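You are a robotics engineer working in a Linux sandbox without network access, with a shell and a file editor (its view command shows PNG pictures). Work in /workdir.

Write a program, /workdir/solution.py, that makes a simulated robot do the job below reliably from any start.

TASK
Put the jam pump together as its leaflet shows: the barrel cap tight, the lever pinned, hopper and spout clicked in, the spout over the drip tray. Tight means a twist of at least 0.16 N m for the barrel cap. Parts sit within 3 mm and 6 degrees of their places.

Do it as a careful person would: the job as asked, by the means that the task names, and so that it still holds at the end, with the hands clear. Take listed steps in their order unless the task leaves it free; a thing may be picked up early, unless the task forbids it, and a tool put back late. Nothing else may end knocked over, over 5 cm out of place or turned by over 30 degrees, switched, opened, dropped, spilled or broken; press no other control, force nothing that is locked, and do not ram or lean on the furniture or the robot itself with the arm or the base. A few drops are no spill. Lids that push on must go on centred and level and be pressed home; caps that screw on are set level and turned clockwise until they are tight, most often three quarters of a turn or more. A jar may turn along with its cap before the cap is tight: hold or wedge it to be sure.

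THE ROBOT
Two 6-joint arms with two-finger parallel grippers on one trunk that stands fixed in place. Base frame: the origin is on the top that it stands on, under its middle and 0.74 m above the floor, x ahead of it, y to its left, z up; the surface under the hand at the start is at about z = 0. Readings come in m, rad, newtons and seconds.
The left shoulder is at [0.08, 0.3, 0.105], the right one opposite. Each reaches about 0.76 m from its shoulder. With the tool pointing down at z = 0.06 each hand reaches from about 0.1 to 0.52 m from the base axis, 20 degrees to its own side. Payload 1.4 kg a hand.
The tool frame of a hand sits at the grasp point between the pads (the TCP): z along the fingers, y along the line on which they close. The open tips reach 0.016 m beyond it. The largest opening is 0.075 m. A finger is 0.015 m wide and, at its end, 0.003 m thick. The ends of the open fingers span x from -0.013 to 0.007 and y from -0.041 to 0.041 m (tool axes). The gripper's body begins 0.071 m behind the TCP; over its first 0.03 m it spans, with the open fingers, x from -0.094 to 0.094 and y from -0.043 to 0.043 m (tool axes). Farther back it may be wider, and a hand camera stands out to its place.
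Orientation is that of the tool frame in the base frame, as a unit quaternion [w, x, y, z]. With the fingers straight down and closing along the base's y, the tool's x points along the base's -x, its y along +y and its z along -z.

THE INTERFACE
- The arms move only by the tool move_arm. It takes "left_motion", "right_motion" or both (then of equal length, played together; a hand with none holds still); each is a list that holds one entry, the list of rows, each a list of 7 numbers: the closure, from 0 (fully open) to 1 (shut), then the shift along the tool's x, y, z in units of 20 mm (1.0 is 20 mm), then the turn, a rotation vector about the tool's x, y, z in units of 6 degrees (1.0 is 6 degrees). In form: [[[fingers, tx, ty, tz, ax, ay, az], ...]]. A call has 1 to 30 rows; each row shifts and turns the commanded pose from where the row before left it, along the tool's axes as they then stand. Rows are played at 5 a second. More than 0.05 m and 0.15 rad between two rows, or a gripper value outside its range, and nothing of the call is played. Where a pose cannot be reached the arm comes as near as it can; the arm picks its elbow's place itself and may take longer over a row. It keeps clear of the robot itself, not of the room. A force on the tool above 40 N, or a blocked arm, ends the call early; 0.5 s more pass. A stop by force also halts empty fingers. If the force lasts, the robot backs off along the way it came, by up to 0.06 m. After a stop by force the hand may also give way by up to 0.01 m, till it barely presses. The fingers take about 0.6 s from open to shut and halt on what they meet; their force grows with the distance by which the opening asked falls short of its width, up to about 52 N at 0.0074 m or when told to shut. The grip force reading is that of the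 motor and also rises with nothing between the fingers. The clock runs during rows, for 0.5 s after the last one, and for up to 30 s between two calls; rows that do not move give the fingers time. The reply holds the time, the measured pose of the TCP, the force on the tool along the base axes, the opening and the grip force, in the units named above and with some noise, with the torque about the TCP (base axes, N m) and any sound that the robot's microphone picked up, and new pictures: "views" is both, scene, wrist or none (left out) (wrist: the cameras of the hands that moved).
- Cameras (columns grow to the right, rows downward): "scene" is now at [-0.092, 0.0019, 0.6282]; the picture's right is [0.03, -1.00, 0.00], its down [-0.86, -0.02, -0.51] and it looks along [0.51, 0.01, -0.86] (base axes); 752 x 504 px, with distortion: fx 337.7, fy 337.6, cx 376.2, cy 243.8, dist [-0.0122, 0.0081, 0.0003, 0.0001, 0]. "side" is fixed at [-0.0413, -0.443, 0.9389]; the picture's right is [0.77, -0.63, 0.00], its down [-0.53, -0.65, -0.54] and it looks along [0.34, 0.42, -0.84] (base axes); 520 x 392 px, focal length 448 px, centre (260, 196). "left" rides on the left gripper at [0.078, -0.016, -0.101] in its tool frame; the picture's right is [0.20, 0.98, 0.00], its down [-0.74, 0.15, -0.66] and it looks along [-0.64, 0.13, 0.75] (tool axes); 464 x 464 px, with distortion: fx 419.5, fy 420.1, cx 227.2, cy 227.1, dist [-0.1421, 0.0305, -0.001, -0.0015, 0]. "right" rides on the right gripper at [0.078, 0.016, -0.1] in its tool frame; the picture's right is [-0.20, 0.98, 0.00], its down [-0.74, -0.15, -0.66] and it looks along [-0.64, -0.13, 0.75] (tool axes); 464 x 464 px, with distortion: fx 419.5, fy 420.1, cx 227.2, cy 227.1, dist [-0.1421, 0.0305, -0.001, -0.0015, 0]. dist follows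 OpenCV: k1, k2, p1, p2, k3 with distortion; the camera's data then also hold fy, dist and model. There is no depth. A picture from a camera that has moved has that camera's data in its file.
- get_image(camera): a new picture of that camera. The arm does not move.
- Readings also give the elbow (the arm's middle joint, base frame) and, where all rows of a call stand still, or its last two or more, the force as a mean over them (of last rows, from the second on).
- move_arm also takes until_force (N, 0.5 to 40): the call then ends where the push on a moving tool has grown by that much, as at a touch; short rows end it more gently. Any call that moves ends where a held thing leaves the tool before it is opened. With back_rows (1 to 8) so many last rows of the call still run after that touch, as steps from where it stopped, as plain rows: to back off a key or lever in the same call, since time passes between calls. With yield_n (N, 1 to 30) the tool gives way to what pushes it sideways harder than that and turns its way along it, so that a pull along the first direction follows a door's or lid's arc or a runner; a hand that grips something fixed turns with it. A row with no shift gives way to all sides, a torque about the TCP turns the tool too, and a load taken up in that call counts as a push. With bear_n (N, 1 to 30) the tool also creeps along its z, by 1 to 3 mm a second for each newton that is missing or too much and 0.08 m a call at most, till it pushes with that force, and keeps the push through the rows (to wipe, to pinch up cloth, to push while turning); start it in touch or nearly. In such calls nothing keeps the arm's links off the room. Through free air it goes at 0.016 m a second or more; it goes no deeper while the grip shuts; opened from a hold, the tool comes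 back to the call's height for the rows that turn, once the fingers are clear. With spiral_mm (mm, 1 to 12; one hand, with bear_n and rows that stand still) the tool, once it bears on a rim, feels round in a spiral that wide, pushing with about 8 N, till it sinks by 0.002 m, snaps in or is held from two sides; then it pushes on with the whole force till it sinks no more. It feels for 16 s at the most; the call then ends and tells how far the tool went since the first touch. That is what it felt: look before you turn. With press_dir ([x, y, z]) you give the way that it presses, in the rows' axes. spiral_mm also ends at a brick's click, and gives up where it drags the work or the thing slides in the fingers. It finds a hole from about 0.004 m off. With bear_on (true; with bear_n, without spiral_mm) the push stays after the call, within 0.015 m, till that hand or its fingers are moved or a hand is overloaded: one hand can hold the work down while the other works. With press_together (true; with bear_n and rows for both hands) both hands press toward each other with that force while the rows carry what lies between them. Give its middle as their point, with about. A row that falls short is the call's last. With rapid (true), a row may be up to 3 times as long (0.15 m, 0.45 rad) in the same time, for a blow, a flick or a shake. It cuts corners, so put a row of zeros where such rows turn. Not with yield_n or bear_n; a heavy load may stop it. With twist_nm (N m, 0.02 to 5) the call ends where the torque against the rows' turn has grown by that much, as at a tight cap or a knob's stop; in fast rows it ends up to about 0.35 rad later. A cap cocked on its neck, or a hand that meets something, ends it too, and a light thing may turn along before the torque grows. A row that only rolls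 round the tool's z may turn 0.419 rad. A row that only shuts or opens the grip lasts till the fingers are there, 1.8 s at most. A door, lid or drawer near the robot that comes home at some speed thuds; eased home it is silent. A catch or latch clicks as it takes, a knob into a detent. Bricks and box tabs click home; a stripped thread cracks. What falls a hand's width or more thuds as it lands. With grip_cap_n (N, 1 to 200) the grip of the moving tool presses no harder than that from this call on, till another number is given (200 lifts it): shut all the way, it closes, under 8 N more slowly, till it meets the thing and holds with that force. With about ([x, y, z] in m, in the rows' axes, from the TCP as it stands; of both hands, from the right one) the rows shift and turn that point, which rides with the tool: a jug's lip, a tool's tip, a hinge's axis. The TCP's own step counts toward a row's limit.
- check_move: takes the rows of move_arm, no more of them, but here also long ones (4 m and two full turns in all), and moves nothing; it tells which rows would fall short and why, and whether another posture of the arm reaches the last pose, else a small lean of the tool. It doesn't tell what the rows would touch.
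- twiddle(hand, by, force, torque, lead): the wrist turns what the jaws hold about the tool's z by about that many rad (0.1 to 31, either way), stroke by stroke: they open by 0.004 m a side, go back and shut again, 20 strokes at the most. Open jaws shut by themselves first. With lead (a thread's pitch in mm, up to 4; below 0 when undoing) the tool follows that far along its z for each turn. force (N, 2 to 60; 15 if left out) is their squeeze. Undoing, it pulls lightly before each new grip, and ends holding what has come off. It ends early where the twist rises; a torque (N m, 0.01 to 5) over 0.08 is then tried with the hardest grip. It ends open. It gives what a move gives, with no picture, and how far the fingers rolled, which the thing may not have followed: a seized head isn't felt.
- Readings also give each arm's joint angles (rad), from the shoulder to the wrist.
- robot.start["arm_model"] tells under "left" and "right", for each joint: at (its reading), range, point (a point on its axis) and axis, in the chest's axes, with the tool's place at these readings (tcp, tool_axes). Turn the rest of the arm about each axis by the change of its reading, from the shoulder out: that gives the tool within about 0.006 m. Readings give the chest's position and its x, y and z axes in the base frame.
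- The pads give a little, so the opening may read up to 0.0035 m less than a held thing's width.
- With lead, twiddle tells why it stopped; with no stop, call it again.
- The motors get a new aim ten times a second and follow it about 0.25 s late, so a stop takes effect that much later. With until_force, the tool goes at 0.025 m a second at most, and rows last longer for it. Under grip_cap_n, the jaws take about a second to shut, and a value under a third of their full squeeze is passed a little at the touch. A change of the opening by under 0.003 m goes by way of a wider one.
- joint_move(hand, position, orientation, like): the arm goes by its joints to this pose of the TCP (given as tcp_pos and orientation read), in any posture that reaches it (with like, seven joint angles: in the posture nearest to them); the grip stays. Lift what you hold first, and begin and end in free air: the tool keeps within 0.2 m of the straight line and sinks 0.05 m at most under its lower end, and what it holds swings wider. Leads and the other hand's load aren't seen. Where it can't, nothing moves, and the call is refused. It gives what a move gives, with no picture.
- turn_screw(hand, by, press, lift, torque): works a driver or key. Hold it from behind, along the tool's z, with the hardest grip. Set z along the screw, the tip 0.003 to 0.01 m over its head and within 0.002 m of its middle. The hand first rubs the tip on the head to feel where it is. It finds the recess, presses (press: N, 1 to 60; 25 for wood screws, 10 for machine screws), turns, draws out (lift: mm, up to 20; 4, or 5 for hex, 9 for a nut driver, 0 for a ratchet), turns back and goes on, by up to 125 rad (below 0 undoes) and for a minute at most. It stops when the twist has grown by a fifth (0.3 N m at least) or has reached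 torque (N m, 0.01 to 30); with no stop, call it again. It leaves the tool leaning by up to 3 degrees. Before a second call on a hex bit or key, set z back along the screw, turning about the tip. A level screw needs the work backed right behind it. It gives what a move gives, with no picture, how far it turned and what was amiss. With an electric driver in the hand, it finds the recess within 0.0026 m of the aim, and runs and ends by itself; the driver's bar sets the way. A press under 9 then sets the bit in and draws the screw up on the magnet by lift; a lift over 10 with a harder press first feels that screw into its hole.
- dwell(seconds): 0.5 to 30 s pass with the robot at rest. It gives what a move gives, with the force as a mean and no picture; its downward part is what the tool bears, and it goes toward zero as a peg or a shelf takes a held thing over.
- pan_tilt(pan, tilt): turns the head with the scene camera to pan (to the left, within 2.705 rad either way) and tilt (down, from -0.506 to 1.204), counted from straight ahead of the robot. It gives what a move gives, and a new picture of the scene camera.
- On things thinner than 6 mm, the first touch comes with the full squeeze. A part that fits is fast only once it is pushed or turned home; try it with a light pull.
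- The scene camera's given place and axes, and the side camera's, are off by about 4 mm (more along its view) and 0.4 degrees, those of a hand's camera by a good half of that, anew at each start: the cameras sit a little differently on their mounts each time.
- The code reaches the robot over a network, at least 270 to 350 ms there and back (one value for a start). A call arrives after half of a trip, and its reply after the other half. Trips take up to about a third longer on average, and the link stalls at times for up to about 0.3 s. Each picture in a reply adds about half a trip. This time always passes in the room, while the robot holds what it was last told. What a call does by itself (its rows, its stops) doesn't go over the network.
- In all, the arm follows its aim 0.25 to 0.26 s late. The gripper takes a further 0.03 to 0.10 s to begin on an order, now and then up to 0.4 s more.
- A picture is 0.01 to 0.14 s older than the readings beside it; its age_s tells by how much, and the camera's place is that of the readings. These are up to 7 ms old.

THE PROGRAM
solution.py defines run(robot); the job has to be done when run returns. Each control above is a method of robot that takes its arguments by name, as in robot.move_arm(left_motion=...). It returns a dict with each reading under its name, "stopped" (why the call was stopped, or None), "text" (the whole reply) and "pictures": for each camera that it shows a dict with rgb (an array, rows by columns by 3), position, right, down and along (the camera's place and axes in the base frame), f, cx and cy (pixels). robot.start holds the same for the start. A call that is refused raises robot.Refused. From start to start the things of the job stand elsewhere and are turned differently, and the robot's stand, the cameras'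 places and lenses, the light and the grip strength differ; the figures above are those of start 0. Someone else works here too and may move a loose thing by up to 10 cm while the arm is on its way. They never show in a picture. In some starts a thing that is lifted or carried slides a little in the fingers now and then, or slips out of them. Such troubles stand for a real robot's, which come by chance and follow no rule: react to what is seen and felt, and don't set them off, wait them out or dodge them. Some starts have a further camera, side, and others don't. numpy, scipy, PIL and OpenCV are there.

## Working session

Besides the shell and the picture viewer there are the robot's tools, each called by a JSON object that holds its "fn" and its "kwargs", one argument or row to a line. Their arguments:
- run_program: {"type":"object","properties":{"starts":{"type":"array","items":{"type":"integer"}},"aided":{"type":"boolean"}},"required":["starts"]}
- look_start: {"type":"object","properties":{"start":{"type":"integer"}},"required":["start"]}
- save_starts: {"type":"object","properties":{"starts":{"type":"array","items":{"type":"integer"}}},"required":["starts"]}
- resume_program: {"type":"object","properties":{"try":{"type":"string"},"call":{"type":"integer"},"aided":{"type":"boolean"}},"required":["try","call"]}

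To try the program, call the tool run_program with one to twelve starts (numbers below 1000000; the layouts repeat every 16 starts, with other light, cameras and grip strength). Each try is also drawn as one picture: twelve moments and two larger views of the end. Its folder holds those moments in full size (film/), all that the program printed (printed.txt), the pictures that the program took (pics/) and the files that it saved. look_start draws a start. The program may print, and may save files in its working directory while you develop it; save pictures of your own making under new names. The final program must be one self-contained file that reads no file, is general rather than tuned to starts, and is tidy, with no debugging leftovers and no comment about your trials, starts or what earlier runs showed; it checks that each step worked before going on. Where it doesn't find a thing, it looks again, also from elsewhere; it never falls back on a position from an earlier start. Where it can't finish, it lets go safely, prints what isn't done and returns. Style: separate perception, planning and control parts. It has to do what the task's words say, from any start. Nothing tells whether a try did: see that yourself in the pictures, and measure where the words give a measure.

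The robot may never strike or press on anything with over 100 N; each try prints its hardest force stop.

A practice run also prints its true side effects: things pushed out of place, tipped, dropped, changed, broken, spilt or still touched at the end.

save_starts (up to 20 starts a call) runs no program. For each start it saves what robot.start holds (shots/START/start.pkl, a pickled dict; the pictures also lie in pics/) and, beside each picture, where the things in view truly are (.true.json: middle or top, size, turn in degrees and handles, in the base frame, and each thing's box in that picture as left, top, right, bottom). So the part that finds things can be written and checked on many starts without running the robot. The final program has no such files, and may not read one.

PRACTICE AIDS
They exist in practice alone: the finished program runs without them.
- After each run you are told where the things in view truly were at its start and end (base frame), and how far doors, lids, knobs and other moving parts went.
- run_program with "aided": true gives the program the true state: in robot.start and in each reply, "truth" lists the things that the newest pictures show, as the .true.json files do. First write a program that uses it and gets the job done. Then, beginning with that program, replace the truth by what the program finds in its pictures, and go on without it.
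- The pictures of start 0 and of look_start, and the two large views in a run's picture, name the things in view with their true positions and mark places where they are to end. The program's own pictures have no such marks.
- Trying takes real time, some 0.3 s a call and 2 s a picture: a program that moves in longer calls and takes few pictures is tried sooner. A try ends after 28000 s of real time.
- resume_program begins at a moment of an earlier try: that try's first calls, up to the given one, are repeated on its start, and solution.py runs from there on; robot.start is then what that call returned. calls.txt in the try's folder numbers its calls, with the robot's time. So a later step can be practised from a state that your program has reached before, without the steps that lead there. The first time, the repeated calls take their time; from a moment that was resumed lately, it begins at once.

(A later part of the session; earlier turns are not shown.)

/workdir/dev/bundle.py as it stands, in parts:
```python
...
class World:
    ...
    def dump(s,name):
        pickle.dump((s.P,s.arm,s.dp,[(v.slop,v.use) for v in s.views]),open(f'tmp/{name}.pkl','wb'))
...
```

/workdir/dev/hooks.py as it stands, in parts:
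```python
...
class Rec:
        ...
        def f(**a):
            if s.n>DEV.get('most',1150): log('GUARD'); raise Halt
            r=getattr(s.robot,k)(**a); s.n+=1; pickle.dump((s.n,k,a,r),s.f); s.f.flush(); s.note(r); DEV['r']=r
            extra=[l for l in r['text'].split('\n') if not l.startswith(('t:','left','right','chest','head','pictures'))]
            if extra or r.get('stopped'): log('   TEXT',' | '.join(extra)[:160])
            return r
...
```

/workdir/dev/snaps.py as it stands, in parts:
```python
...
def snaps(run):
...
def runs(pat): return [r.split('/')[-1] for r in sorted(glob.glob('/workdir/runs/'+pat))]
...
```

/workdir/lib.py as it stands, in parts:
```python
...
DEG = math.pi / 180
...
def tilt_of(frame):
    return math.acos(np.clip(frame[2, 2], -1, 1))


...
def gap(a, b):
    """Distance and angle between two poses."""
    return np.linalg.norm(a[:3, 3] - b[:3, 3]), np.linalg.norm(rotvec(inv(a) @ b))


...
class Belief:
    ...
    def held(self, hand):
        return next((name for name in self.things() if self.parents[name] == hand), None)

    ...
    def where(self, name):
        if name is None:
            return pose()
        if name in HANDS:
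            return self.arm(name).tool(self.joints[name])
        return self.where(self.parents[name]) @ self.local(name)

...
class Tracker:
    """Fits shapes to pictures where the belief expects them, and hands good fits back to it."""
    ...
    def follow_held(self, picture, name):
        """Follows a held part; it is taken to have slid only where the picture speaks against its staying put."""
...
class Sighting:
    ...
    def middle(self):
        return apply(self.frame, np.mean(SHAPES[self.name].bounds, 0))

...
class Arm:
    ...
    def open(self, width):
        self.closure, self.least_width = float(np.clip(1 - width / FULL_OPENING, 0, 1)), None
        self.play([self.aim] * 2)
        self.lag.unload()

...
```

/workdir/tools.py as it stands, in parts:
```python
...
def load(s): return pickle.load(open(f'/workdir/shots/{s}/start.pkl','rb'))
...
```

```bash
cd /workdir; sed -n 1,330p src/60_job.py
```

```text
# ======================================================================================
# Control, part 2: taking, carrying and fitting parts
# ======================================================================================

FEELING_FORCE, RESTING_FORCE = 2.5, 1.5
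SEARCH = [(0.0, 0.0)] * 2 + [(radius * math.sin(2 * math.pi * k / count), radius * math.cos(2 * math.pi * k / count))
                             for radius, order in ((0.002, (0, 3, 1, 4, 2, 5)), (0.0038, range(8)))
                             for count in [len(order)] for k in order]
THREAD_PITCH, CAP_RELEASE = 0.002, 0.064
SEATED_TWIST, TIGHT_TWIST, TIGHTENING_TWIST, TIGHTENING_GRIP = 0.16, 0.28, 0.5, 45.0


class Gone(Trouble):
    """A part is not where it was believed to be."""

    def __init__(self, name):
        super().__init__(f"the {name} is not where it was")
        self.name = name


class Hands:
    """The moves that the job is made of, each guided and checked by the hand's camera."""

    def __init__(self, link, planner, tracker):
        self.link, self.arms, self.belief, self.planner, self.tracker = link, link.arms, link.belief, planner, tracker

    def route(self, hand, goal):
        arm, name = self.arms[hand], self.belief.held(hand)
        load = apply(self.belief.local(name), SHAPES[name].cloud) if name else None
        return PathFinder(self.planner.room(hand), arm.q, goal, arm.width, load).find()

    def travel(self, hand, goal):
        waypoints = self.route(hand, goal)
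        if waypoints is None:
            raise Trouble(f"the {hand} arm finds no free way")
        self.arms[hand].follow(waypoints)

    def park(self, hand):
        if np.abs(self.arms[hand].q - PARKED).max() > 0.05:
            self.travel(hand, PARKED)

    def reach(self, hand, tool, alone=True):
        if alone:
            self.park(OTHER[hand])
        goal = self.arms[hand].model.joints(tool)
        if joint_margin(goal[None])[0] < 0.02:
            raise Trouble(f"the {hand} arm does not reach")
        self.travel(hand, goal)
        self.arms[hand].anchor()

    def _close_in(self, move, up):
        """Brings the open fingers round the part, down the direction up, looking at it again on the way."""
        arm, name, belief = self.arms[move.hand], move.step.name, self.belief
        if belief.parents[name] is None:
            belief.loosen(name, lying_spread(name, belief.where(name), 3, 3))
        height = STANDOFF
        for _ in range(6):
            picture, before = arm.look(), move.tool(belief.where(name))
            if not self.tracker.follow(picture, name) and self.tracker.misses(picture, name):
                raise Gone(name)
            self.tracker.follow_all(picture, (name,))
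            if gap(before, move.tool(belief.where(name)))[0] < (0.006 if height == STANDOFF else 0.003):
                height = 0.02 if height == STANDOFF else 0.0
            arm.way_out = (STANDOFF - height) * up
            arm.settle(shifted(move.tool(belief.where(name)), height * up), tolerance=0.8 * MM + 0.06 * height)
            if not height:
                return
        raise Gone(name)

    def take(self, move):
        """Grasps a part on the table, on the pump or in the other hand, and finds how it sits in the fingers."""
        arm, step, belief = self.arms[move.hand], move.step, self.belief
        giver = OTHER[move.hand]
        if move.meeting is not None:
            self.reach(giver, move.meeting @ inv(belief.local(step.name)))
            self.look_at_load(giver)
            belief.loosen(step.name, slide_spread(belief.local(step.name), 2, 7) + spread(0.5, 2))
        up = step.approach(belief.where(step.name))
        arm.open(move.opening)
        self.reach(move.hand, shifted(move.tool(belief.where(step.name)), STANDOFF * up), alone=move.meeting is None)
        self._close_in(move, up)
        offset = log6(inv(arm.tool) @ belief.where(step.name) @ move.turn @ move.grasp)
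        if not arm.shut(step.squeeze, step.width):
            arm.open(move.opening)
            raise Gone(step.name)
        sits = exp6(offset * (1, 0, 1, 0, 1, 0)) @ inv(move.grasp)
        belief.put(step.name, move.hand, sits, slide_spread(sits, 1.0, 2.0) + spread(0.3, 1.0))
        if move.meeting is not None:
            arm.way_out, self.arms[giver].way_out = None, -STANDOFF * self.arms[giver].tool[:3, 2]
            self.arms[giver].open(self.arms[giver].width + 0.014)
            self.arms[giver].withdraw()
        elif not step.has_entered(belief):
            arm.way_out = STANDOFF * EZ
        if not self.finishes_in_place(step):
            arm.withdraw()
        self.look_at_load(move.hand)

    def finishes_in_place(self, step):
        """A part that is in its opening stays there, unless its catch has to be set anew."""
        return step.has_entered(self.belief) and not step.clicks

    def look_at_load(self, hand):
        """Takes a picture and finds the held part in it, allowing for a slide in the fingers."""
        picture = self.arms[hand].look()
        self.tracker.follow_held(picture, self.belief.held(hand))
        return picture

    def push(self, hand, goal, point, way, inside, most):
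        """Feeds a point of the tool toward where goal puts it, till it clicks or is stuck; gently till it is inside."""
        arm, force, resting, clicks = self.arms[hand], 0.0, RESTING_FORCE, STEP[self.belief.held(hand)].clicks
        short = (apply(goal, point) - apply(arm.tool, point)) @ way
        if clicks:
            self.link.catch = None
        for _ in range(60):
            stride = 0.008 if 0.012 < short < inside else 0.003
            reached = arm.bear(shifted(goal, (stride - short) * way), point, force * way)
            before, short = short, (apply(goal, point) - apply(reached, point)) @ way
            limit = most if short < inside else FEELING_FORCE
            if clicks and self.link.catch == "shut":
                arm.bear(reached, point, resting * way)
                if self.link.catch == "shut":
                    return
                resting += RESTING_FORCE
                continue
            if short < -0.008 or (before - short < 0.25 * stride and force >= limit):
                break
            if before - short < 0.25 * stride:
                force = min(limit, max(force + FEELING_FORCE, 1.4 * force))
        arm.relax()

    def let_go(self, hand, step, parent, away):
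        """Opens the fingers as far as there is room, and draws the hand back; the part now hangs on parent."""
        arm = self.arms[hand]
        tool, stays = arm.tool, inv(self.belief.where(parent)) @ self.belief.where(step.name)
        arm.way_out = away
        arm.open(max(self.planner.rater(hand, step).widest(tool, away), arm.width + 0.003))
        self.belief.put(step.name, parent, stays, spread(1.5, 2))
        arm.settle(tool, tolerance=MM)
        arm.withdraw()

    def leave_on_pump(self, hand, step):
        way = self.belief.where("base")[:3, :3] @ step.way
        self.let_go(hand, step, "base", -(step.hollow + step.entry + 0.02) * way)

    def lay_down(self, hand, step, rest):
        """Sets the held part on the table."""
        arm, name, belief = self.arms[hand], step.name, self.belief
        _, turns = self.planner.rater(hand, step).picks(rest, step.loose, grasp=inv(belief.local(name)))
        rest = rest @ turns[0]
        self.reach(hand, shifted(rest @ inv(belief.local(name)), STANDOFF * EZ))
        self.look_at_load(hand)
        goal, arm.way_out = rest @ inv(belief.local(name)), STANDOFF * EZ
        arm.settle(shifted(goal, 0.006 * EZ), tolerance=1.5 * MM)
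        self.push(hand, goal, np.zeros(3), -EZ, 0.0, FEELING_FORCE)
        self.let_go(hand, step, None, STANDOFF * EZ)
        frame = flat_pose(*belief.where(name)[:2, 3], yaw_of(belief.where(name))) if tilt_of(rest) < 0.5 else rest
        belief.put(name, None, frame, lying_spread(name, frame, 3, 4))
        self.tracker.follow(arm.look(), name)

    def lower(self, hand):
        """Sets the held part down on whatever lies under it."""
        arm = self.arms[hand]
        with contextlib.suppress(Trouble):
            self.push(hand, shifted(arm.tool, -arm.tool[2, 3] * EZ), np.zeros(3), -EZ, 1.0, FEELING_FORCE)
        self.let_go(hand, STEP[self.belief.held(hand)], None, STANDOFF * EZ)

    def insert(self, hand, step):
        """Brings the held part to its place on the pump and feeds it in, feeling round for the opening if need be.

        Returns how far it stays short of its goal.
        """
        arm, belief, base = self.arms[hand], self.belief, self.belief.where("base")
        in_place, across = self.finishes_in_place(step), np.array([EX, np.cross(step.way, EX)])
        if in_place:
            place = min(step.goal @ step.goal_turns, key=lambda frame: gap(base @ frame, belief.where(step.name))[1])
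        else:
            place = step.goal @ self.planner.rater(hand, step).places(base, inv(belief.local(step.name)))[1][0]

        def aim(offset=(0, 0)):
            frame, sits = belief.where("base"), belief.local(step.name)
            return frame @ shifted(place, offset @ across) @ inv(sits), apply(sits, step.tip), frame[:3, :3] @ step.way

        def line_up(offset, clear, looks):
            for _ in range(looks):
                picture = self.look_at_load(hand)
                self.tracker.follow(picture, "base")
                self.tracker.follow_all(picture, ("base", step.name))
                goal, point, way = aim(offset)
                miss = arm.miss(shifted(goal, -clear * way), point, way)
                arm.settle(shifted(goal, -clear * way), point, way)
                if miss < 0.8 * MM:
                    return

        goal, _, way = aim()
        if not in_place:
            self.reach(hand, shifted(goal, -(step.entry + 0.03) * way))
        clear, jams, arm.way_out = step.entry, 0, -(step.entry + 0.01) * way
        for tries, offset in enumerate(SEARCH):
            if tries or not in_place:
                line_up(offset, clear, 3 if tries < 2 else 1)
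            goal, point, way = aim(offset)
            if not step.push:
                arm.glide(goal)
                return 0.0
            self.push(hand, goal, point, way, step.inside, step.push)
            if step.clicks and self.link.catch == "shut":
                return 0.0
            self.look_at_load(hand)
            goal, point, way = aim()
            short = (apply(goal, point) - apply(arm.tool, point)) @ way
            if short < step.entered:
                return short
            jams += short < step.inside
            clear = step.entry if short < step.inside else min(step.entry, short + 0.005)
            arm.glide(shifted(arm.tool, (short - clear) * way))
            if jams > 3:
                break
        raise Trouble(f"the {step.name} does not go in")

    def seat_lever(self, hand, step):
        """Lowers the lever into the fork a little short of its place, and slides it back against the stop."""
        arm, back = self.arms[hand], self.belief.where("base")[:3, 0]
        short = self.insert(hand, dataclasses.replace(step, goal=shifted(step.goal, -LEVER_SHORT * EX)))
        hinge = self.belief.local(step.name)[:3, 3]
        self.push(hand, shifted(arm.tool, LEVER_SHORT * back), hinge, back, 0.0, FEELING_FORCE)
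        return short

    def screw_on(self, hand, step):
        """Turns the cap clockwise, stroke by stroke, till it is tight."""
        arm, belief, rater = self.arms[hand], self.belief, self.planner.rater(hand, step)
        sits, base = belief.local(step.name), belief.where("base")
        point, height = sits[:3, 3], (inv(base) @ arm.tool @ sits)[2, 3]

        def arc(stride):
            """Tool poses round the cap's axis, from where the hand is to as far as it gets."""
            cap = base @ flat_pose(*step.goal[:2, 3], yaw_of(inv(base) @ arm.tool @ sits), max(height, step.home[2, 3]))
            tools = np.array([cap @ turn(EZ, k * stride) @ inv(sits) for k in range(int(2.6 / abs(stride)))])
            return tools[:1 + np.argmin(np.r_[rater.rate(tools[1:, None], CAP_RELEASE) > 0.2, False])]

        def regrip(force, most):
            arm.relax()
            arm.open(CAP_RELEASE)
            arm.sweep(arc(7 * DEG)[:most], point, np.zeros(3))
            arm.settle(arc(DEG)[0], tolerance=MM)
            if not arm.shut(force, step.width):
                raise Trouble("the fingers lost the cap")

        def bears_twist():
            """Twists with a hard grip; the cap is tight if the twist builds up instead of turning it on."""
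            regrip(TIGHTENING_GRIP, 7)
            borne = 0
            for _ in range(16):
                arm.bear(arc(DEG)[0], point, -2 * EZ, -TIGHTENING_TWIST * EZ)
                borne += arm.twist > TIGHT_TWIST
                if borne == 3:
                    return True
            return False

        arm.lag.unload()
        for _ in range(20):
            tools = arc(-4 * DEG)
            for first in range(0, len(tools), 12):
                stop = arm.sweep(tools[first:first + 12], point, -3 * EZ, twist_nm=0.35)
                height -= THREAD_PITCH * len(tools[first:first + 12]) * 4 / 360
                if stop or arm.twist > SEATED_TWIST:
                    if bears_twist():
                        return arm.relax()
                    break
            regrip(step.squeeze, None)
        raise Trouble("the cap does not get tight")

    def fit(self, hand, step):
        """Puts the held part on the pump and makes it fast; returns whether it felt and sounded so."""
        short = self.seat_lever(hand, step) if step.name == "lever" else self.insert(hand, step)
        home = self.link.catch == "shut" if step.clicks else short < 0.004
        if not home and not step.has_entered(self.belief):
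            raise Trouble(f"the {step.name} sticks on its way in")
        if home and step.name == "cap":
            self.screw_on(hand, step)
        self.leave_on_pump(hand, step)
        return home and self.link.catch != "open"

    def put_aside(self, move):
        if move.step.name == "spout" and move.carries:
            goal = inv(self.belief.where("base")) @ move.rest
            self.insert(move.hand, dataclasses.replace(STEP["spout"], goal=goal, push=FEELING_FORCE))
            self.leave_on_pump(move.hand, STEP["spout"])
        else:
            self.lay_down(move.hand, move.step, move.rest)


# ======================================================================================
# Control, part 3: moving the cameras to find things and to check them
# ======================================================================================

HEAD_VIEWS = ((0.0, 0.95), (0.6, 1.1), (-0.6, 1.1))  # pan from the pump's bearing, and tilt
FIRST_RISE = np.array([-0.03, 0.0, 0.15])


class Scout:
    """Aims the head and the hands' cameras."""

    def __init__(self, hands, finder):
        self.hands, self.finder, self.link, self.belief = hands, finder, hands.link, hands.belief
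        self.arms, self.planner, self.tracker, self.lenses = hands.arms, hands.planner, hands.tracker, {}

    def _park(self):
        with self._wary():
            for hand in HANDS:
                self.hands.park(hand)

    def _open(self, hand):
        """Takes empty fingers out of their camera's view."""
        if self.arms[hand].width < FULL_OPENING - MM and not self.belief.held(hand):
            self.arms[hand].open(FULL_OPENING)

    def _head_picture(self, pan, tilt):
        picture = Picture(self.link.call("pan_tilt", pan=pan, tilt=tilt)["pictures"]["scene"], "scene camera")
        self.belief.nominal["head"] = picture.frame
        picture.blocked = arms_mask(picture, self.belief)
        return picture

    def _head_pictures(self):
        """Pictures across the table, the first of them round the pump."""
        x, y = self.belief.where("base")[:2, 3]
        return (self._head_picture(math.atan2(y, x + 0.09) + pan, tilt) for pan, tilt in HEAD_VIEWS)

    def _look(self, hand, views):
        """A picture from the first of the views to which there is a way, or None."""
        self.hands.park(OTHER[hand])
```

```bash
cd /workdir; sed -n 330,630p src/60_job.py
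```

```text
        self.hands.park(OTHER[hand])
        waypoints = next(filter(None, (self.hands.route(hand, q) for q in views[:3])), None)
        if waypoints is None:
            return None
        self.arms[hand].follow(waypoints)
        self._open(hand)
        picture = self.arms[hand].look()
        picture.blocked |= arms_mask(picture, self.belief)
        self.tracker.follow(picture, "base", least_points=80)
        self.tracker.follow_all(picture, ("base",))
        return picture

    def _camera(self, hand, q):
        return self.belief.arm(hand).tool(q) @ self.belief.local(hand + " camera")

    def _wary(self):
        return self.planner.wary_of(self.finder.missing, self.finder.upset)

    def wake(self):
        """Finds how the hands' cameras sit, and takes the hands up and out of the head's view."""
        for hand, arm in self.arms.items():
            self._open(hand)
            self.lenses[hand] = arm.look()
            self.tracker.follow_fingers(copy.copy(self.lenses[hand]), hand)
            arm.way_out = FIRST_RISE
            arm.withdraw()

    def survey(self):
        """Finds the pump and the parts, gauges both arms on the pump, and notes what else is in the way."""
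        self._park()
        pictures = (self._head_picture(pan, tilt) for tilt in (0.95, 0.7, 1.15) for pan in (0, 0.5, -0.5))
        if "base" not in self.belief.parents and not any(map(self.finder.find_base, pictures)):
            raise Trouble("the pump's base is nowhere to be seen")
        overviews = []
        for picture in self._head_pictures():
            for name in ("base", "leaflet"):
                self.tracker.follow(picture, name, least_points=60)
            self.finder.scan(picture)
            overviews.append(picture)
        for hand in HANDS:
            self._gauge(hand)
        self._look_closer(14)
        for picture in overviews:
            self.belief.nominal["head"] = picture.frame
            self.planner.clutter += self.finder.search(picture).clutter()
        return True

    def _gauge(self, hand, count=6):
        """Looks at the pump's base from the postures that tell most about the arm's errors."""
        middle, scale = apply(self.belief.where("base"), (0.02, 0, 0.06)), np.linalg.inv(spread(0.6, 0.2))
        with self._wary():
            views = self.planner.views(hand, middle, 0.2, 0.33)
            views = (views if len(views) > 20 else self.planner.views(hand, middle, 0.3, 0.55))[:80]
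            for _ in range(min(count, len(views))):
                spreads = [self.belief.expect(hand + " camera", "base", {hand: q})[1] for q in views]
                travel = np.abs(views - self.arms[hand].q).max(1)
                gains = np.linalg.slogdet(np.eye(6) + scale @ spreads)[1] - 0.3 * travel
                views = views[np.argsort(gains)[::-1]]
                self._look(hand, views)
                views = views[1:]

    def _look_closer(self, most):
        """Takes a hand's camera to wherever a missing part is likeliest, till all are found."""
        for _ in range(most):
            if not self.finder.missing:
                return
            with self._wary():
                focus, (points, chances), options = self.finder.focus(), self.finder.targets(), []
                near = np.linalg.norm(points - focus, axis=1) < 0.2
                for hand, farthest in itertools.product(HANDS, (0.3, CLOSE)):
                    for q in self.planner.views(hand, focus, farthest - 0.12, farthest, 0.6)[:20]:
                        clarity = self.finder.clarity(self.lenses[hand], self._camera(hand, q), points[near])
                        options.append((clarity @ chances[near], hand, q))
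                options.sort(key=lambda option: -option[0])
                picture = options and self._look(options[0][1], [q for _, hand, q in options if hand == options[0][1]])
            if picture:
                self.finder.scan(picture)
            self.finder.give_up_on(focus)

    def glance(self):
        """Checks that the loose parts still lie where they did."""
        self.finder.check(next(self._head_pictures()))

    def search(self):
        """Looks for the missing parts, first with the head and then from close by."""
        self._park()
        for picture in self._head_pictures():
            self.finder.check(picture)
            self.finder.scan(picture)
        self._look_closer(10)
        self.finder.has_new_loss = False

    def _views_of(self, step, hand):
        """Pictures of a part's place on the pump: from where the given hand is, and then from several sides."""
        if hand:
            picture = self.arms[hand].look()
            self.tracker.follow(picture, "base")
            yield picture
        points, taken = apply(self.belief.where("base") @ step.home, SHAPES[step.name].cloud), []
        target = points.mean(0)
        options = [(each, q, self._camera(each, q)) for each in HANDS
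                   for q in self.planner.views(each, target, 0.15, 0.3, 1.05 if step.name == "ball" else 0.45)[:40]]

        def worth(option):
            eye = option[2][:3, 3]
            shown = self.finder.clarity(self.lenses[option[0]], option[2], points, step.name, -MM).mean()
            slant, novelty = self._slant(step, eye), sum(np.linalg.norm(eye - other) for other in taken)
            return shown + novelty + 0.2 * (option[0] == hand) - 2 * np.linalg.norm(eye - target) \
                + (0.5 * slant if step.name == "ball" else -3 * max(0.0, slant - 0.72))

        for _ in range(min(3, len(options))):
            options.sort(key=worth, reverse=True)
            picture = self._look(options[0][0], [q for each, q, _ in options if each == options[0][0]])
            taken.append(options.pop(0)[2][:3, 3])
            if picture:
                yield picture

    def _slant(self, step, eye):
        """How nearly, from 0 to 1, an eye looks along the way on which a part goes in."""
        middle = np.mean(SHAPES[step.name].bounds, 0)
        return abs(unit(apply(inv(self.belief.where("base") @ step.home), eye) - middle) @ step.way)

    def _seating(self, picture, step, slack):
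        """By how much a picture speaks for a part's being home rather than short of it; None if it shows neither."""
        poses, scores = self.tracker.fits_on_pump(picture, step.name, *step.seatings())
        colours = self.finder.colour_shares(picture, step.name, self.belief.where("base") @ poses)
        scores -= 0.5 * np.maximum(0.7 - colours, 0)
        if scores.max() < LEAST_SUPPORT:
            return None
        self.belief.put(step.name, "base", poses[scores.argmax()], spread(1.2, 1.5))
        if self._slant(step, self.belief.where(picture.camera)[:3, 3]) > 0.9:
            return 0.0
        at_home = np.array([step.is_home(placed, slack) for placed in poses])
        too_deep = np.array([step.misfit(placed)[0] + step.sinks < -0.002 for placed in poses])
        return scores[at_home].max(initial=CHANCE_SUPPORT) - scores[~at_home & ~too_deep].max(initial=CHANCE_SUPPORT)

    def inspect(self, step, hand=None, slack=1.0):
        """Whether a part sits at its place on the pump; None if it does not show there."""
        belief, margins, is_askew = self.belief, [], False
        if step.name == "ball":
            belief.put(step.name, "base", step.home, spread(0.5, 0.01))
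            return any(map(self.finder.shows_ball, self._views_of(step, hand))) or None
        for picture in self._views_of(step, hand):
            margin = self._seating(picture, step, slack)
            if margin is not None:
                margins.append(margin)
                if not -0.15 < sum(margins) < 0.05:
                    break
            elif not margins:
                belief.loosen(step.name, spread(3.0, 4.0))
                is_askew |= bool(self.tracker.follow(picture, step.name, least_points=40, least_support=0.7))
        return sum(margins) > -0.04 if margins else False if is_askew else None


# ======================================================================================
# The job
# ======================================================================================

MOST_TROUBLES, MOST_MOVES = 8, 18


class Job:
    """Works through the leaflet, and starts a step afresh whenever something goes wrong."""

    def __init__(self, robot):
        self.belief = Belief()
        self.link, self.planner, tracker = Link(robot, self.belief), Planner(self.belief), Tracker(self.belief)
        self.hands, self.finder = Hands(self.link, self.planner, tracker), Finder(self.belief, tracker)
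        self.scout, self.to_do = Scout(self.hands, self.finder), list(STEPS)
        self.fittings = 0           # how often the present part has seemed to go home
        self.pinching = None        # the hand that has picked up a toppled part
        self.grasp_failed = False   # whether there was trouble since the last grasp

    def run(self):
        try:
            self.scout.wake()
            self._persist(self.scout.survey)
            while self.to_do:
                self.fittings = 0
                self._persist(functools.partial(self._advance, self.to_do[0]))
                self.to_do.pop(0)
            print("The jam pump is put together.")
        except Trouble as trouble:
            print(f"Stopped, because {trouble}. Not done: {', '.join(step.name for step in self.to_do)}.")
        self._finish()

    def _persist(self, action):
        """Repeats an action till it reports success."""
        troubles = 0
        for _ in range(MOST_MOVES):
            try:
                self._recover()
                if action():
                    return
            except Trouble as trouble:
                troubles, self.grasp_failed = troubles + 1, True
                if troubles > MOST_TROUBLES:
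                    raise
                print(f"Trying again: {trouble}.")
                if isinstance(trouble, Gone) and self.belief.parents.get(trouble.name) not in HANDS:
                    self.finder.lose(trouble.name)
        raise Trouble("it takes too many moves")

    def _recover(self):
        """Frees the hands from wherever a trouble has left them; an empty hand goes first."""
        for hand in sorted(HANDS, key=lambda each: self.belief.held(each) is not None):
            arm, name = self.link.arms[hand], self.belief.held(hand)
            if name and STEP[name].has_entered(self.belief):
                self.hands.leave_on_pump(hand, STEP[name])
            elif name and not arm.grips:
                arm.open(arm.width + 0.006)
                self.finder.lose(name)
            elif arm.grips and not name:
                arm.open(arm.width + 0.014)
            if arm.way_out is not None:
                arm.relax()
                arm.withdraw()

    def _next_move(self, step):
        """A held part goes on to the pump, unless that has failed with this grasp; a pinched one changes hands."""
        name = next(filter(None, map(self.belief.held, HANDS)), None)
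        if name is None:
            return self.planner.next_move(step)
        onward = functools.partial(self.planner.next_move, step)
        aside = functools.partial(self.planner.put_aside, STEP[name], self.belief.where(step.name)[:3, 3])
        across = functools.partial(self.planner.hand_over, STEP[name])
        down = functools.partial(self.planner.set_down, STEP[name])
        if self.belief.parents[name] == self.pinching:
            plans = [down, across] if self.grasp_failed else [across, down]
        elif name != step.name:
            plans = [aside, across, down]
        else:
            plans = [aside, onward, across, down] if self.grasp_failed else [onward, across, down]
        return next((move for move in (plan() for plan in plans) if move.rating > 0), Move(STEP[name]))

    def _advance(self, step):
        """Makes one move toward a step; returns whether the step is then done."""
        self.scout.glance()
        if self.finder.has_new_loss or step.name in self.finder.missing:
            self.scout.search()
        if step.name in self.finder.missing and self._turns_up_in_place(step):
            return True
        move = self._next_move(step)
        if move.rating <= 0:
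            raise Trouble(f"there is no way to move the {move.step.name}")
        if self.belief.parents[move.step.name] != move.hand:
            if move.meeting is None:
                self.pinching = None if move.carries else move.hand
            self.hands.take(move)
            self.grasp_failed = False
        if move.rest is not None:
            self.hands.put_aside(move)
            if not move.carries:
                self.finder.lose(move.step.name)
        return move.carries and move.rest is None and self._fit(move.hand, step)

    def _turns_up_in_place(self, step):
        """Looks on the pump for a part that is not on the table; returns whether there is no more to do for it."""
        self.belief.put(step.name, "base", step.home, spread(3, 4))
        sits = self.scout.inspect(step)
        if sits is None and (not self.fittings or self.link.catch == "open"):
            raise Gone(step.name)
        if sits is None:
            print(f"The {step.name} went home by feel and lies nowhere else, but the cameras do not show it.")
        return sits is None or (sits and (self.fittings > 0 or not step.push))

    def _fit(self, hand, step):
        fast = self.hands.fit(hand, step)
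        self.fittings += fast
        sits = self.scout.inspect(step, hand, 1.4 ** max(self.fittings - 1, 0))
        if sits is None:
            raise Gone(step.name)
        if not (sits and fast):
            raise Trouble(f"the {step.name} is not home")
        return True

    def _finish(self):
        """Puts down what is still held and takes the hands away."""
        for hand, last_try in itertools.product(HANDS, (False, True)):
            with contextlib.suppress(Trouble):
                self._recover()
                name = self.belief.held(hand)
                move = name and self.planner.set_down(STEP[name])
                if move and move.rating > 0 and not last_try:
                    self.hands.put_aside(move)
                elif move:
                    self.hands.lower(hand)
                self.hands.park(hand)


def run(robot):
    Job(robot).run()
```

```bash
cd /workdir; cat dev/hooks.py; cat dev/main1.py; cat mk.sh build.sh; cat dev/snaps.py dev/scans.py; cat dev/ed.py
```

```text
# ---------------------------------------------------------------- dev only
import pickle, os, time, traceback, copy
def wrap(angle): return (angle + math.pi) % (2 * math.pi) - math.pi
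np.set_printoptions(linewidth=200,suppress=True,precision=1)
NAME={'jam pump base':'base','drip tray':'tray','valve ball':'ball','valve cage':'cage','pump piston':'piston','barrel cap':'cap','pump lever':'lever','hinge pin':'pin','filling spout':'spout','jam hopper':'hopper','hopper lid':'lid'}
def truepose(t):
    n=t['name']; yaw=t['yaw']*DEG; off=0
    if n in('jam pump base','drip tray'): yaw+=np.pi/2
    if n=='pump lever': yaw+=np.pi/2; off=(.0715,0,0)
    if n=='hinge pin': yaw+=np.pi/2; off=(0,-.0055,0)
    if n=='filling spout': yaw+=np.pi/2; off=(.0255,0,0)
    if n=='leaflet': yaw+=np.pi/2; off=(-.0965,0,0)
    return flat_pose(*t['centre'][:2],yaw)@pose(off)
class Rec:
    def __init__(s,robot,n=0): s.robot=robot; s.start=robot.start; s.Refused=robot.Refused; s.n=n; s.f=open('rec.pkl','wb'); pickle.dump((0,'start',{},robot.start),s.f); s.truth={}; s.note(robot.start)
    def note(s,r):
        for t in r.get('truth') or []: s.truth[NAME.get(t['name'],t['name'])]=t
    def __getattr__(s,k):
        def f(**a):
            if s.n>DEV.get('most',1150): log('GUARD'); raise Halt
            r=getattr(s.robot,k)(**a); s.n+=1; pickle.dump((s.n,k,a,r),s.f); s.f.flush(); s.note(r); DEV['r']=r
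            extra=[l for l in r['text'].split('\n') if not l.startswith(('t:','left','right','chest','head','pictures'))]
            if extra or r.get('stopped'): log('   TEXT',' | '.join(extra)[:160])
            return r
        return f
DEV={'log':None,'rec':None,'depth':0}
def log(*a):
    if DEV['log'] is None: DEV['log']=open('log.txt','w')
    print('%4d'%(DEV['rec'].n if DEV['rec'] else 0),*a,file=DEV['log'],flush=True)
def desc(tool,base=np.eye(4)):
    R=base[:3,:3].T@tool[:3,:3]; y=R[:,1]; az=math.atan2(-y[0],y[1]); z=rot(-EZ*az)@R[:,2]
    return '%d/%d%s'%(round(az/DEG),round(math.atan2(z[0],-z[2])/DEG),'' if abs(y[2])<.02 else '/%d'%round(math.asin(y[2])/DEG))
def p6(F): v=log6(F); return '%s %s'%(v[:3]*1000,v[3:]/DEG)
def wrapm(cls,name):
    def deco(g):
        orig=getattr(cls,name); setattr(cls,name,lambda s,*a,**k: g(orig,s,*a,**k))
    return deco
def centre(b,name):
    lo,hi=SHAPES[name].bounds; return apply(b.where(name),(-.0255,0,.0205) if name=='spout' else (lo+hi)/2)
def relerr(b,name):
    "belief minus truth of the part's middle, less the same for the base, in base axes"
    T=DEV['rec'].truth if DEV['rec'] else {}
    if name not in T or 'base' not in T or 'base' not in b.parents: return ''
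    e=centre(b,name)-T[name]['centre']; return 'vs truth %s'%(b.where('base')[:3,:3].T@(e-(name!='base')*(centre(b,'base')-T['base']['centre'])*(1,1,0))*1000)
@wrapm(Tracker,'_accept')
def _(o,s,p,name,f,*a):
    b=s.belief; e,c=b.expect(p.camera,name); r=o(s,p,name,f,*a)
    pickle.dump((DEV['rec'].n if DEV['rec'] else 0,p.camera,name,e,f and f.placed,bool(r)),DEV.setdefault('fitfile',None) or DEV.update(fitfile=open('fits.pkl','wb')) or DEV['fitfile']); DEV['fitfile'].flush()
    log('     fit',p.camera[0],name,'OK ' if r else 'BAD',f and 'sup %.2f n %d sur %.1f d %s'%(f.support,f.count,f.surprise,p6(inv(e)@f.placed)),relerr(b,name))
    return r
@wrapm(Arm,'settle')
def _(o,s,tool,point=np.zeros(3),*a,**k):
    n=DEV['rec'].n; o(s,tool,point,*a,**k); log('    settle %d calls'%(DEV['rec'].n-n),(apply(s.tool,point)-apply(tool,point))*1000,'%.2f deg'%(gap(s.tool,tool)[1]/DEG),'sag',(s.lag.mean[:,0]/DEG*10).round(),'play',(s.lag.mean[:,1]/DEG*10).round())
@wrapm(Arm,'bear')
def _(o,s,tool,point,force,*a):
    r=o(s,tool,point,force,*a); B=s.belief.where('base'); log('    bear F%.1f'%np.linalg.norm(force),'at',apply(inv(B)@r,point)*1000,'off',B[:3,:3].T@(apply(r,point)-apply(tool,point))*1000,'rot',B[:3,:3].T@r[:3,:3]@rotvec(inv(tool)@r)/DEG,'Fread',B[:3,:3].T@DEV['r'][s.hand+'_contact_force'],'w %.1f'%(s.width*1000),'Tz %.2f'%DEV['r'][s.hand+'_ft_torque'][2]); return r
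@wrapm(Arm,'shut')
def _(o,s,f,w):
    r=o(s,f,w); log('    shut w %.1f F %.1f'%(s.width*1000,DEV['r'][s.hand+'_grasp_force']),r); return r
@wrapm(Hands,'route')
def _(o,s,h,g):
    t=time.time(); r=o(s,h,g); log('    route',h,r and len(r),'%.1fs'%(time.time()-t)); return r
@wrapm(Job,'_next_move')
def _(o,s,st):
    t=time.time(); m=o(s,st); log('  MOVE',m.step.name,'%.2f'%m.rating,m.hand,m.hand and (desc(m.tool(s.belief.where(m.step.name))),m.grasp[:3,3]*1000),m.rest is not None and (m.rest[:2,3]*1000,round(yaw_of(m.rest)/DEG)),'' if m.carries else 'PINCH' if m.meeting is None else 'MEET '+p6(m.meeting),'%.1fs'%(time.time()-t)); return m
def terr(name,F):
    T=DEV['rec'].truth if DEV['rec'] else {}
    if name not in T: return ''
    lo,hi=SHAPES[name].bounds; return 'err %.0f tilt %.0f/%s'%(np.linalg.norm(apply(F,(lo+hi)/2)-T[name]['centre'])*1000,tilt_of(F)/DEG,T[name].get('tilt'))+('' if name in ROUND_AXIS else ' yaw %.0f'%(wrap(yaw_of(F)-yaw_of(truepose(T[name])))/DEG))
@wrapm(Finder,'_convinces')
def _(o,s,seen):
    r=o(s,seen); log('   sight',seen.name,'%.2f'%seen.score,'YES' if r else 'no ','close' if seen.is_close else 'far',terr(seen.name,seen.frame)); return r
@wrapm(Finder,'scan')
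def _(o,s,p):
    t=time.time(); o(s,p); log('  scan',p.camera,'missing',s.missing,'%.1fs'%(time.time()-t))
@wrapm(Finder,'focus')
def _(o,s):
    r=o(s); log('  focus',r*1000); return r
@wrapm(Finder,'lose')
def _(o,s,n):
    log('  LOSE',n,DEV['rec'].truth.get(n)); o(s,n)
@wrapm(Finder,'shows_ball')
def _(o,s,p):
    r=o(s,p); log('   ball shows',r); return r
@wrapm(Tracker,'misses')
def _(o,s,p,n):
    f=s.fit(p,n); r=o(s,p,n); log('   misses',n,r,f and 'sup %.2f n %d sur %.1f'%(f.support,f.count,f.surprise)); return r
@wrapm(Scout,'inspect')
def _(o,s,st,*a):
    r=o(s,st,*a); log('  INSPECT',st.name,r,np.array(st.misfit(s.belief.local(st.name)))*(1000,1000,1/DEG),truemis(st)); return r
@wrapm(Scout,'_seating')
def _(o,s,p,st,sl):
    r=o(s,p,st,sl); log('   seating',st.name,r is not None and '%.2f'%r,'slant %.2f'%s._slant(st,s.belief.where(p.camera)[:3,3]),np.array(st.misfit(s.belief.local(st.name)))*(1000,1000,1/DEG),relerr(s.belief,st.name)); return r
def truemis(st):
    T=DEV['rec'].truth
    if st.name not in T: return ''
    B=truepose(T['base']); lo,hi=SHAPES[st.name].bounds; t=T[st.name]
    return 'TRUE off %s tilt %s'%((apply(inv(B),t['centre'])-apply(st.home,(lo+hi)/2))*1000,t.get('tilt'))+('' if st.name in ROUND_AXIS else ' yaw %.0f'%(wrap(yaw_of(truepose(t))-yaw_of(B))/DEG))
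_oldinit=Trouble.__init__
def _tinit(s,*a): _oldinit(s,*a); log('TROUBLE',*a)
Trouble.__init__=_tinit
@wrapm(Hands,'push')
def _(o,s,h,*a):
    n=s.belief.held(h); log('   push',n,desc(s.arms[h].tool,s.belief.where('base')),'in hand',p6(s.belief.local(n)),relerr(s.belief,n)); o(s,h,*a)
@wrapm(Hands,'insert')
def _(o,s,h,st):
    r=o(s,h,st); log('   inserted',st.name,'short %.1f'%(r*1000),DEV['rec'].truth.get(st.name,{}).get('foot_top_z')); return r
@wrapm(Arm,'sweep')
def _(o,s,tools,*a,**k):
    y=s.tool; r=o(s,tools,*a,**k); log('    sweep %d rows %.0f deg'%(len(tools),gap(y,s.tool)[1]/DEG),'F',DEV['r'][s.hand+'_contact_force'],'Tz',s.twist,'z %.1f'%(s.tool[2,3]*1000)); return r
def checkpoint(J,tag):
    L=J.link; lens={h:{k:v for k,v in vars(p).items() if k not in('tone','_edge_maps','rgb')} for h,p in J.scout.lenses.items()}
    pickle.dump((DEV['rec'].n,vars(J.belief),{h:(a.aim,a.closure,a.least_width,vars(a.lag)) for h,a in L.arms.items()},[(sh.bounds,F) for sh,F in J.planner.clutter],
                 {k:getattr(J.finder,k) for k in('area','cells','chances','upset')},lens,[st.name for st in J.to_do]),open('ck_%s.pkl'%tag,'wb')); log('CHECKPOINT',tag,'cpu %.0f'%time.process_time())
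def restore(J,ck):
    vars(J.belief).update(ck[1]); vars(J.finder).update(ck[4]); J.to_do=[STEP[n] for n in ck[6]]
    for h,(aim,cl,lw,lag) in ck[2].items(): a=J.link.arms[h]; a.aim,a.closure,a.least_width=aim,cl,lw; vars(a.lag).update(lag)
    for (lo,hi),F in ck[3]: sh=Shape(); sh.box(*np.c_[lo,hi].ravel()*1000); J.planner.clutter.append((sh,F))
    for h,d in ck[5].items(): p=Picture.__new__(Picture); vars(p).update(d); J.scout.lenses[h]=p
@wrapm(Finder,'scan')
def _(o,s,p):
    T=DEV['rec'].truth; b=s.belief
    pickle.dump(dict(n=DEV['rec'].n,cam=p.camera,data=DEV['r']['pictures'][p.camera.split()[0]],blocked=np.packbits(p.blocked),camera=b.where(p.camera),area=s.area,things={n:b.where(n) for n in b.things()},truth=copy.deepcopy(T),missing=s.missing),open('scan_%03d.pkl'%DEV['rec'].n,'wb')); o(s,p)
# ---- injected drops (cfg drops={start:[names]})
import random
@wrapm(Arm,'follow')
def _(o,s,way):
    n=s.belief.held(s.hand); st=int(re.search(r'start(\d+)',os.getcwd())[1]) if 'start' in os.getcwd() else -1
    todo=DEV.setdefault('drops',list(DEV.get('cfg',{}).get('drops',{}).get(st,())))
    if n in todo and s.grips: todo.remove(n); DEV['drop']=random.Random(st*100+len(n)+len(todo)).randint(3,13)
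    try: return o(s,way)
    finally:
        if DEV.pop('drop',None) is not None: todo.append(n)
@wrapm(Arm,'play')
def _(o,s,aims,**k):
    left=DEV.get('drop')
    if left is None: return o(s,aims,**k)
    if left>len(aims): DEV['drop']-=len(aims); return o(s,aims,**k)
    DEV.pop('drop'); part=(list(aims)+[aims[-1]]*3)[:left+2]; steps=s._steps(part)/np.repeat([ROW_SHIFT,ROW_TURN],3); c=float(np.clip(1-(s.width+.012)/.075,0,1))
    rows=[[1.0 if i<left-1 else c,*map(float,x)] for i,x in enumerate(steps)]+[[c]+[0.]*6]*2+[[1.0]+[0.]*6]*4
    s.link.call('move_arm',**{s.hand+'_motion':[rows]}); s.aim=part[-1].copy(); log('  INJECTED DROP',s.belief.held(s.hand),'at',s.tool[:3,3]*1000,'over base',apply(inv(s.belief.where('base')),s.tool[:3,3])*1000)
    return o(s,[s.aim])
class Halt(Exception): pass
def run(robot):
    cfg=DEV['cfg']=eval(open('/workdir/dev/cfg.txt').read()); ck=cfg.get('ck') and pickle.load(open('/workdir/runs/%s/ck_%s.pkl'%cfg['ck'],'rb'))
    rec=DEV['rec']=Rec(robot,ck[0] if ck else 0); DEV['r']=robot.start; J=Job(rec)
    if ck: restore(J,ck); J.scout.wake=lambda:None; J.scout.survey=lambda:True
    persist=J._persist
    def p(action):
        if isinstance(action,functools.partial):
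            name=J.to_do[0].name; checkpoint(J,name)
            if name=='tray':
                for n in J.belief.things(): log('   belief',n,terr(n,J.belief.where(n)))
                log('   clutter',[(tuple((F[:2,3]*1000).round()),tuple((sh.bounds[1]*(2000,2000,1000)).round())) for sh,F in J.planner.clutter].__repr__().replace('np.float64','').replace('.0',''))
            if cfg.get('stop')==name: raise Halt
            if cfg.get('before'): exec(open('/workdir/dev/'+cfg['before']).read(),globals()); before(J,name)
            log('STEP',name)
        persist(action)
    J._persist=p
    try: J.run(); log('END',[st.name for st in J.to_do],[truemis(st) for st in STEPS])
    except Halt: pass
    except Exception: log(traceback.format_exc()); print('CRASH')
#!/bin/bash
# dev build; argument: cfg dict
cd /workdir; ./build.sh; cat lib.py dev/hooks.py dev/main1.py > solution.py; echo "${1:-dict()}" > dev/cfg.txt; python -c "import solution"
#!/bin/bash
cd /workdir; python - <<'P'
import glob
parts=[open(f).read().strip('\n') for f in sorted(glob.glob('src/[0-9]*.py'))]
open('lib.py','w').write(parts[0]+'\n\n'+'\n\n\n'.join(parts[1:])+'\n')
P
"snaps(run) -> (call, hand, stack, belief, picture, truth so far)"
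from dev.scans import *
def snaps(run):
    R={n:r for n,k,a,r in read(run)}; f=open(f'/workdir/runs/{run}/snaps.pkl','rb'); T={}; seen=-1
    while True:
        try: n,h,stack,v=pickle.load(f)
        except EOFError: return
        for m in range(seen+1,n+1):
            for t in R.get(m,{}).get('truth') or []: T[NAME.get(t['name'],t['name'])]=t
        seen=n; b=Belief.__new__(Belief); vars(b).update(v)
        class L:
            def __call__(s,n=n,h=h,b=b):
                p=Picture(R[n]['pictures'][h],h+' camera'); p.blocked=gripper_mask(p,b.local(p.camera),b.openings[h]); return p
        yield n,h,stack,b,L(),dict(T)
def middle(name,F):
    lo,hi=SHAPES[name].bounds; return apply(F,(-.0255,0,.0205) if name=='spout' else (lo+hi)/2)
def runs(pat): return [r.split('/')[-1] for r in sorted(glob.glob('/workdir/runs/'+pat))]
np.set_printoptions(linewidth=200,suppress=True,precision=1)
import sys,glob; sys.path.insert(0,'/workdir')
from dev.data import *
def scans(pat='tmp/rp/*'):
    for f in sorted(glob.glob('/workdir/'+pat+'/scan_*.pkl')):
        d=pickle.load(open(f,'rb')); p=Picture(d['data'],d['cam']); p.blocked=np.unpackbits(d['blocked'])[:p.height*p.width].reshape(p.height,p.width)>0
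        d['tag']=f.split('/')[-2][-2:]+':%d'%d['n']; d['p']=p; yield d
def solids(d,but=()):
    return [(STAND,pose())]+[(SHAPES[n],F) for n,F in d['things'].items() if n not in but]+[(SURROUNDINGS,d['things']['leaflet'])]
def search(d,but=()): return Search(d['p'],d['camera'],d['area'],solids(d,but))
def shown(d,but=()):
    S=search(d,but); im=d['p'].rgb.copy(); im[~S.open_table]=im[~S.open_table]//2+(60,0,60)
    return label(np.ascontiguousarray(im),d['tag'])
import glob
def path(p): return p if p.startswith(('/','dev')) else glob.glob('/workdir/src/'+p+'*')[0]
def sub(p,a,b):
    p=path(p); s=open(p).read(); assert s.count(a)==1,(p,a,s.count(a)); open(p,'w').write(s.replace(a,b))
def between(p,a,b,new):
    p=path(p); s=open(p).read(); i=s.index(a); j=s.index(b,i) if b else len(s); open(p,'w').write(s[:i]+new+s[j:])
```

```bash
cd /workdir; ls runs | tail -30; ls runs/022_start97 | head -40; ls runs/022_*/snaps.pkl; cat dev/t_held.py dev/mk_held.py | head -90; df -h . | tail -1
```

```text
020_start66
020_start67
020_start70
020_start72
020_start74
020_start76
020_start77
020_start79
021_start80
021_start81
021_start84
021_start85
021_start87
021_start88
021_start89
021_start91
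021_start92
021_start94
022_start100
022_start101
022_start102
022_start103
022_start105
022_start106
022_start108
022_start109
022_start96
022_start97
022_start98
022_start99
calls.txt
ck_ball.pkl
ck_cage.pkl
ck_cap.pkl
ck_lever.pkl
ck_pin.pkl
ck_piston.pkl
ck_spout.pkl
ck_tray.pkl
film
film.png
fits.pkl
log.txt
pics
printed.txt
rec.pkl
scan_008.pkl
scan_009.pkl
scan_010.pkl
scan_042.pkl
scan_047.pkl
scan_221.pkl
scan_222.pkl
scan_223.pkl
scan_226.pkl
scan_515.pkl
scan_516.pkl
scan_517.pkl
scan_520.pkl
snaps.pkl
solution.py
runs/022_start100/snaps.pkl
runs/022_start101/snaps.pkl
runs/022_start102/snaps.pkl
runs/022_start103/snaps.pkl
runs/022_start105/snaps.pkl
runs/022_start106/snaps.pkl
runs/022_start108/snaps.pkl
runs/022_start109/snaps.pkl
runs/022_start96/snaps.pkl
runs/022_start97/snaps.pkl
runs/022_start98/snaps.pkl
runs/022_start99/snaps.pkl
from dev.scans import *
np.set_printoptions(linewidth=220,suppress=True,precision=1)
H=pickle.load(open('tmp/held.pkl','rb'))
def setup(d,start='first'):
    b=Belief(); h=d['hand']; b.joints={x:PARKED for x in HANDS}; b.put(h+' camera',h,d['mount'],spread(.3,.1)); b.joints[h]=b.arm(h).joints(d['C']@inv(d['mount']))
    for n,F in d['things'].items():
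        if n!=d['name']: b.put(n,None,F,spread(1,1))
    sits=d['mount']@d[start]; b.put(d['name'],h,sits,slide_spread(sits,1,2)+spread(.3,1))
    p=Picture(d['data'],h+' camera'); p.blocked=gripper_mask(p,d['mount'],d['width']); return b,p
def err(d,P): return d['C'][:3,:3]@(apply(P,d['mid'])-d['true'])*1000
if __name__=='__main__':
    out=[]; piv=int(sys.argv[1])
    for d in H:
        b,p=setup(d); T=Tracker(b); n=d['name']
        if d['k']: b.put(n,d['hand'],*carry)
        f=T.follow_held(p,n,piv); carry=b.local(n),b.covariance[b.slots[n],b.slots[n]].copy(); P=b.relative(p.camera,n)[0]
        tl=lambda P: tilt_of(d['C']@P)/DEG
        out.append((d['run'][-2:],d['n'],d['k'],n,err(d,d['first']),err(d,d['old']),err(d,P),bool(f),tl(d['old']),tl(P),d['tilt']))
    pickle.dump(out,open('tmp/held_out%d.pkl'%piv,'wb'))
"held pictures before the first push -> tmp/held.pkl"
from dev.scans import *
import re
class U(pickle.Unpickler):
    def find_class(s,m,n): return getattr(sys.modules['lib'],n) if m in('solution','__main__','sol') or m.startswith('solution') else super().find_class(m,n)
out=[]
for run in [r.split('/')[-1] for r in sorted(glob.glob('runs/019_*')+glob.glob('runs/02[01]_*'))]:
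    R={n:r for n,k,a,r in read(run) if 'wrist' in str(a.get('views'))}
    held=cur=last=first=None; FF={(f[0],f[2]):f for f in fits(run)}; b=Belief.__new__(Belief); seen=set()
    for l in open(f'runs/{run}/log.txt'):
        m=re.search(r'STEP (\w+)',l)
        if m: ck=U(open(f'runs/{run}/ck_{m[1]}.pkl','rb')).load(); vars(b).update(ck[1])
        m=re.search(r'MOVE (\w+).*',l)
        if m: cur=m[1] if 'PINCH' not in l and 'MEET' not in l else None; held=last=first=None
        if 'shut w' in l and 'True' in l and not held and last is not None: held=cur
        if 'push ' in l or 'TROUBLE' in l or 'seating' in l: held=last=None
        m=re.search(r'(\d+) +fit (\w) (\w+) (OK |BAD) sup (\S+) n (\d+) sur (\S+) d \[(.*?)\] \[(.*?)\] vs truth \[(.*)\]',l)
        if m and m[3]==cur and cur!='ball':
            n=int(m[1]); e=np.array(m[10].split(),float)*MM; f=FF[n,cur]; h=f[1].split()[0]; r=R.get(n)
            if r is None: continue
            last=1
            if not held: e0=e; continue
            T=[t for t in r.get('truth') or [] if NAME.get(t['name'])==cur]
            if not T: continue
            b.joints[h]=joints_of(r,h); C=b.where(h+' camera'); Rb=b.where('base')[:3,:3]
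            lo,hi=SHAPES[cur].bounds; P=f[4] if m[4]=='OK ' else f[3]; mid=(-.0255,0,.0205) if cur=='spout' else (lo+hi)/2
            if first is None: first=f[3]; k=0
            out.append(dict(run=run,n=n,k=k,name=cur,hand=h,data=r['pictures'][h],mount=b.local(h+' camera'),width=r[h+'_width'],first=first,old=P,C=C,mid=np.array(mid),
                            true=apply(P,mid)-C[:3,:3].T@Rb@e,e0=Rb@e0,tilt=T[0].get('tilt'),things={x:b.where(x) for x in b.things() if x=='base' or b.parents[x]=='base'})); k+=1
pickle.dump(out,open('tmp/held.pkl','wb')); print(len(out))
/dev/vda        252G   12G   71G  14% /
```

```bash
cd /workdir; cat > dev/t_held3.py <<'E'
"follow_held over all snaps -> tmp/held3_TAG.pkl"
from dev.snaps import *
out={}
for run in runs('022_*')+runs('021_*'):
    for n,h,stack,b,L,T in snaps(run):
        name=b.held(h)
        if not name or 'look_at_load' not in str(stack) or name not in T: continue
        t=Tracker(b); before=b.where(name); p=L(); f=t.follow_held(p,name); F=b.where(name)
        be=(middle('base',b.where('base'))-T['base']['centre'])*(1,1,0)
        out[run,n]=(name,(middle(name,before)-be-T[name]['centre'])*1000,(middle(name,F)-be-T[name]['centre'])*1000,tilt_of(before)/DEG,tilt_of(F)/DEG,T[name].get('tilt'),f and (round(f.support,2),f.count),F)
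pickle.dump(out,open('tmp/held3_%s.pkl'%sys.argv[1],'wb')); print(len(out))
E
cat > dev/t_held4.py <<'E'
from dev.snaps import *
A,B=(pickle.load(open('tmp/held3_%s.pkl'%t,'rb')) for t in sys.argv[1:3])
for k in A:
    a,b=A[k],B[k]; d,g=gap(a[-1],b[-1])
    if d>.0008 or g>1.5*DEG: print(k,a[0],'before',a[1],'%.0f'%a[3],'| A',a[2],'%.0f'%a[4],a[6],'| B',b[2],'%.0f'%b[4],b[6],'| true tilt',a[5])
E
export OMP_NUM_THREADS=1; time python -m dev.t_held3 old
```

```text
683
real	3m58.202s
user	3m52.264s
sys	0m3.053s
```

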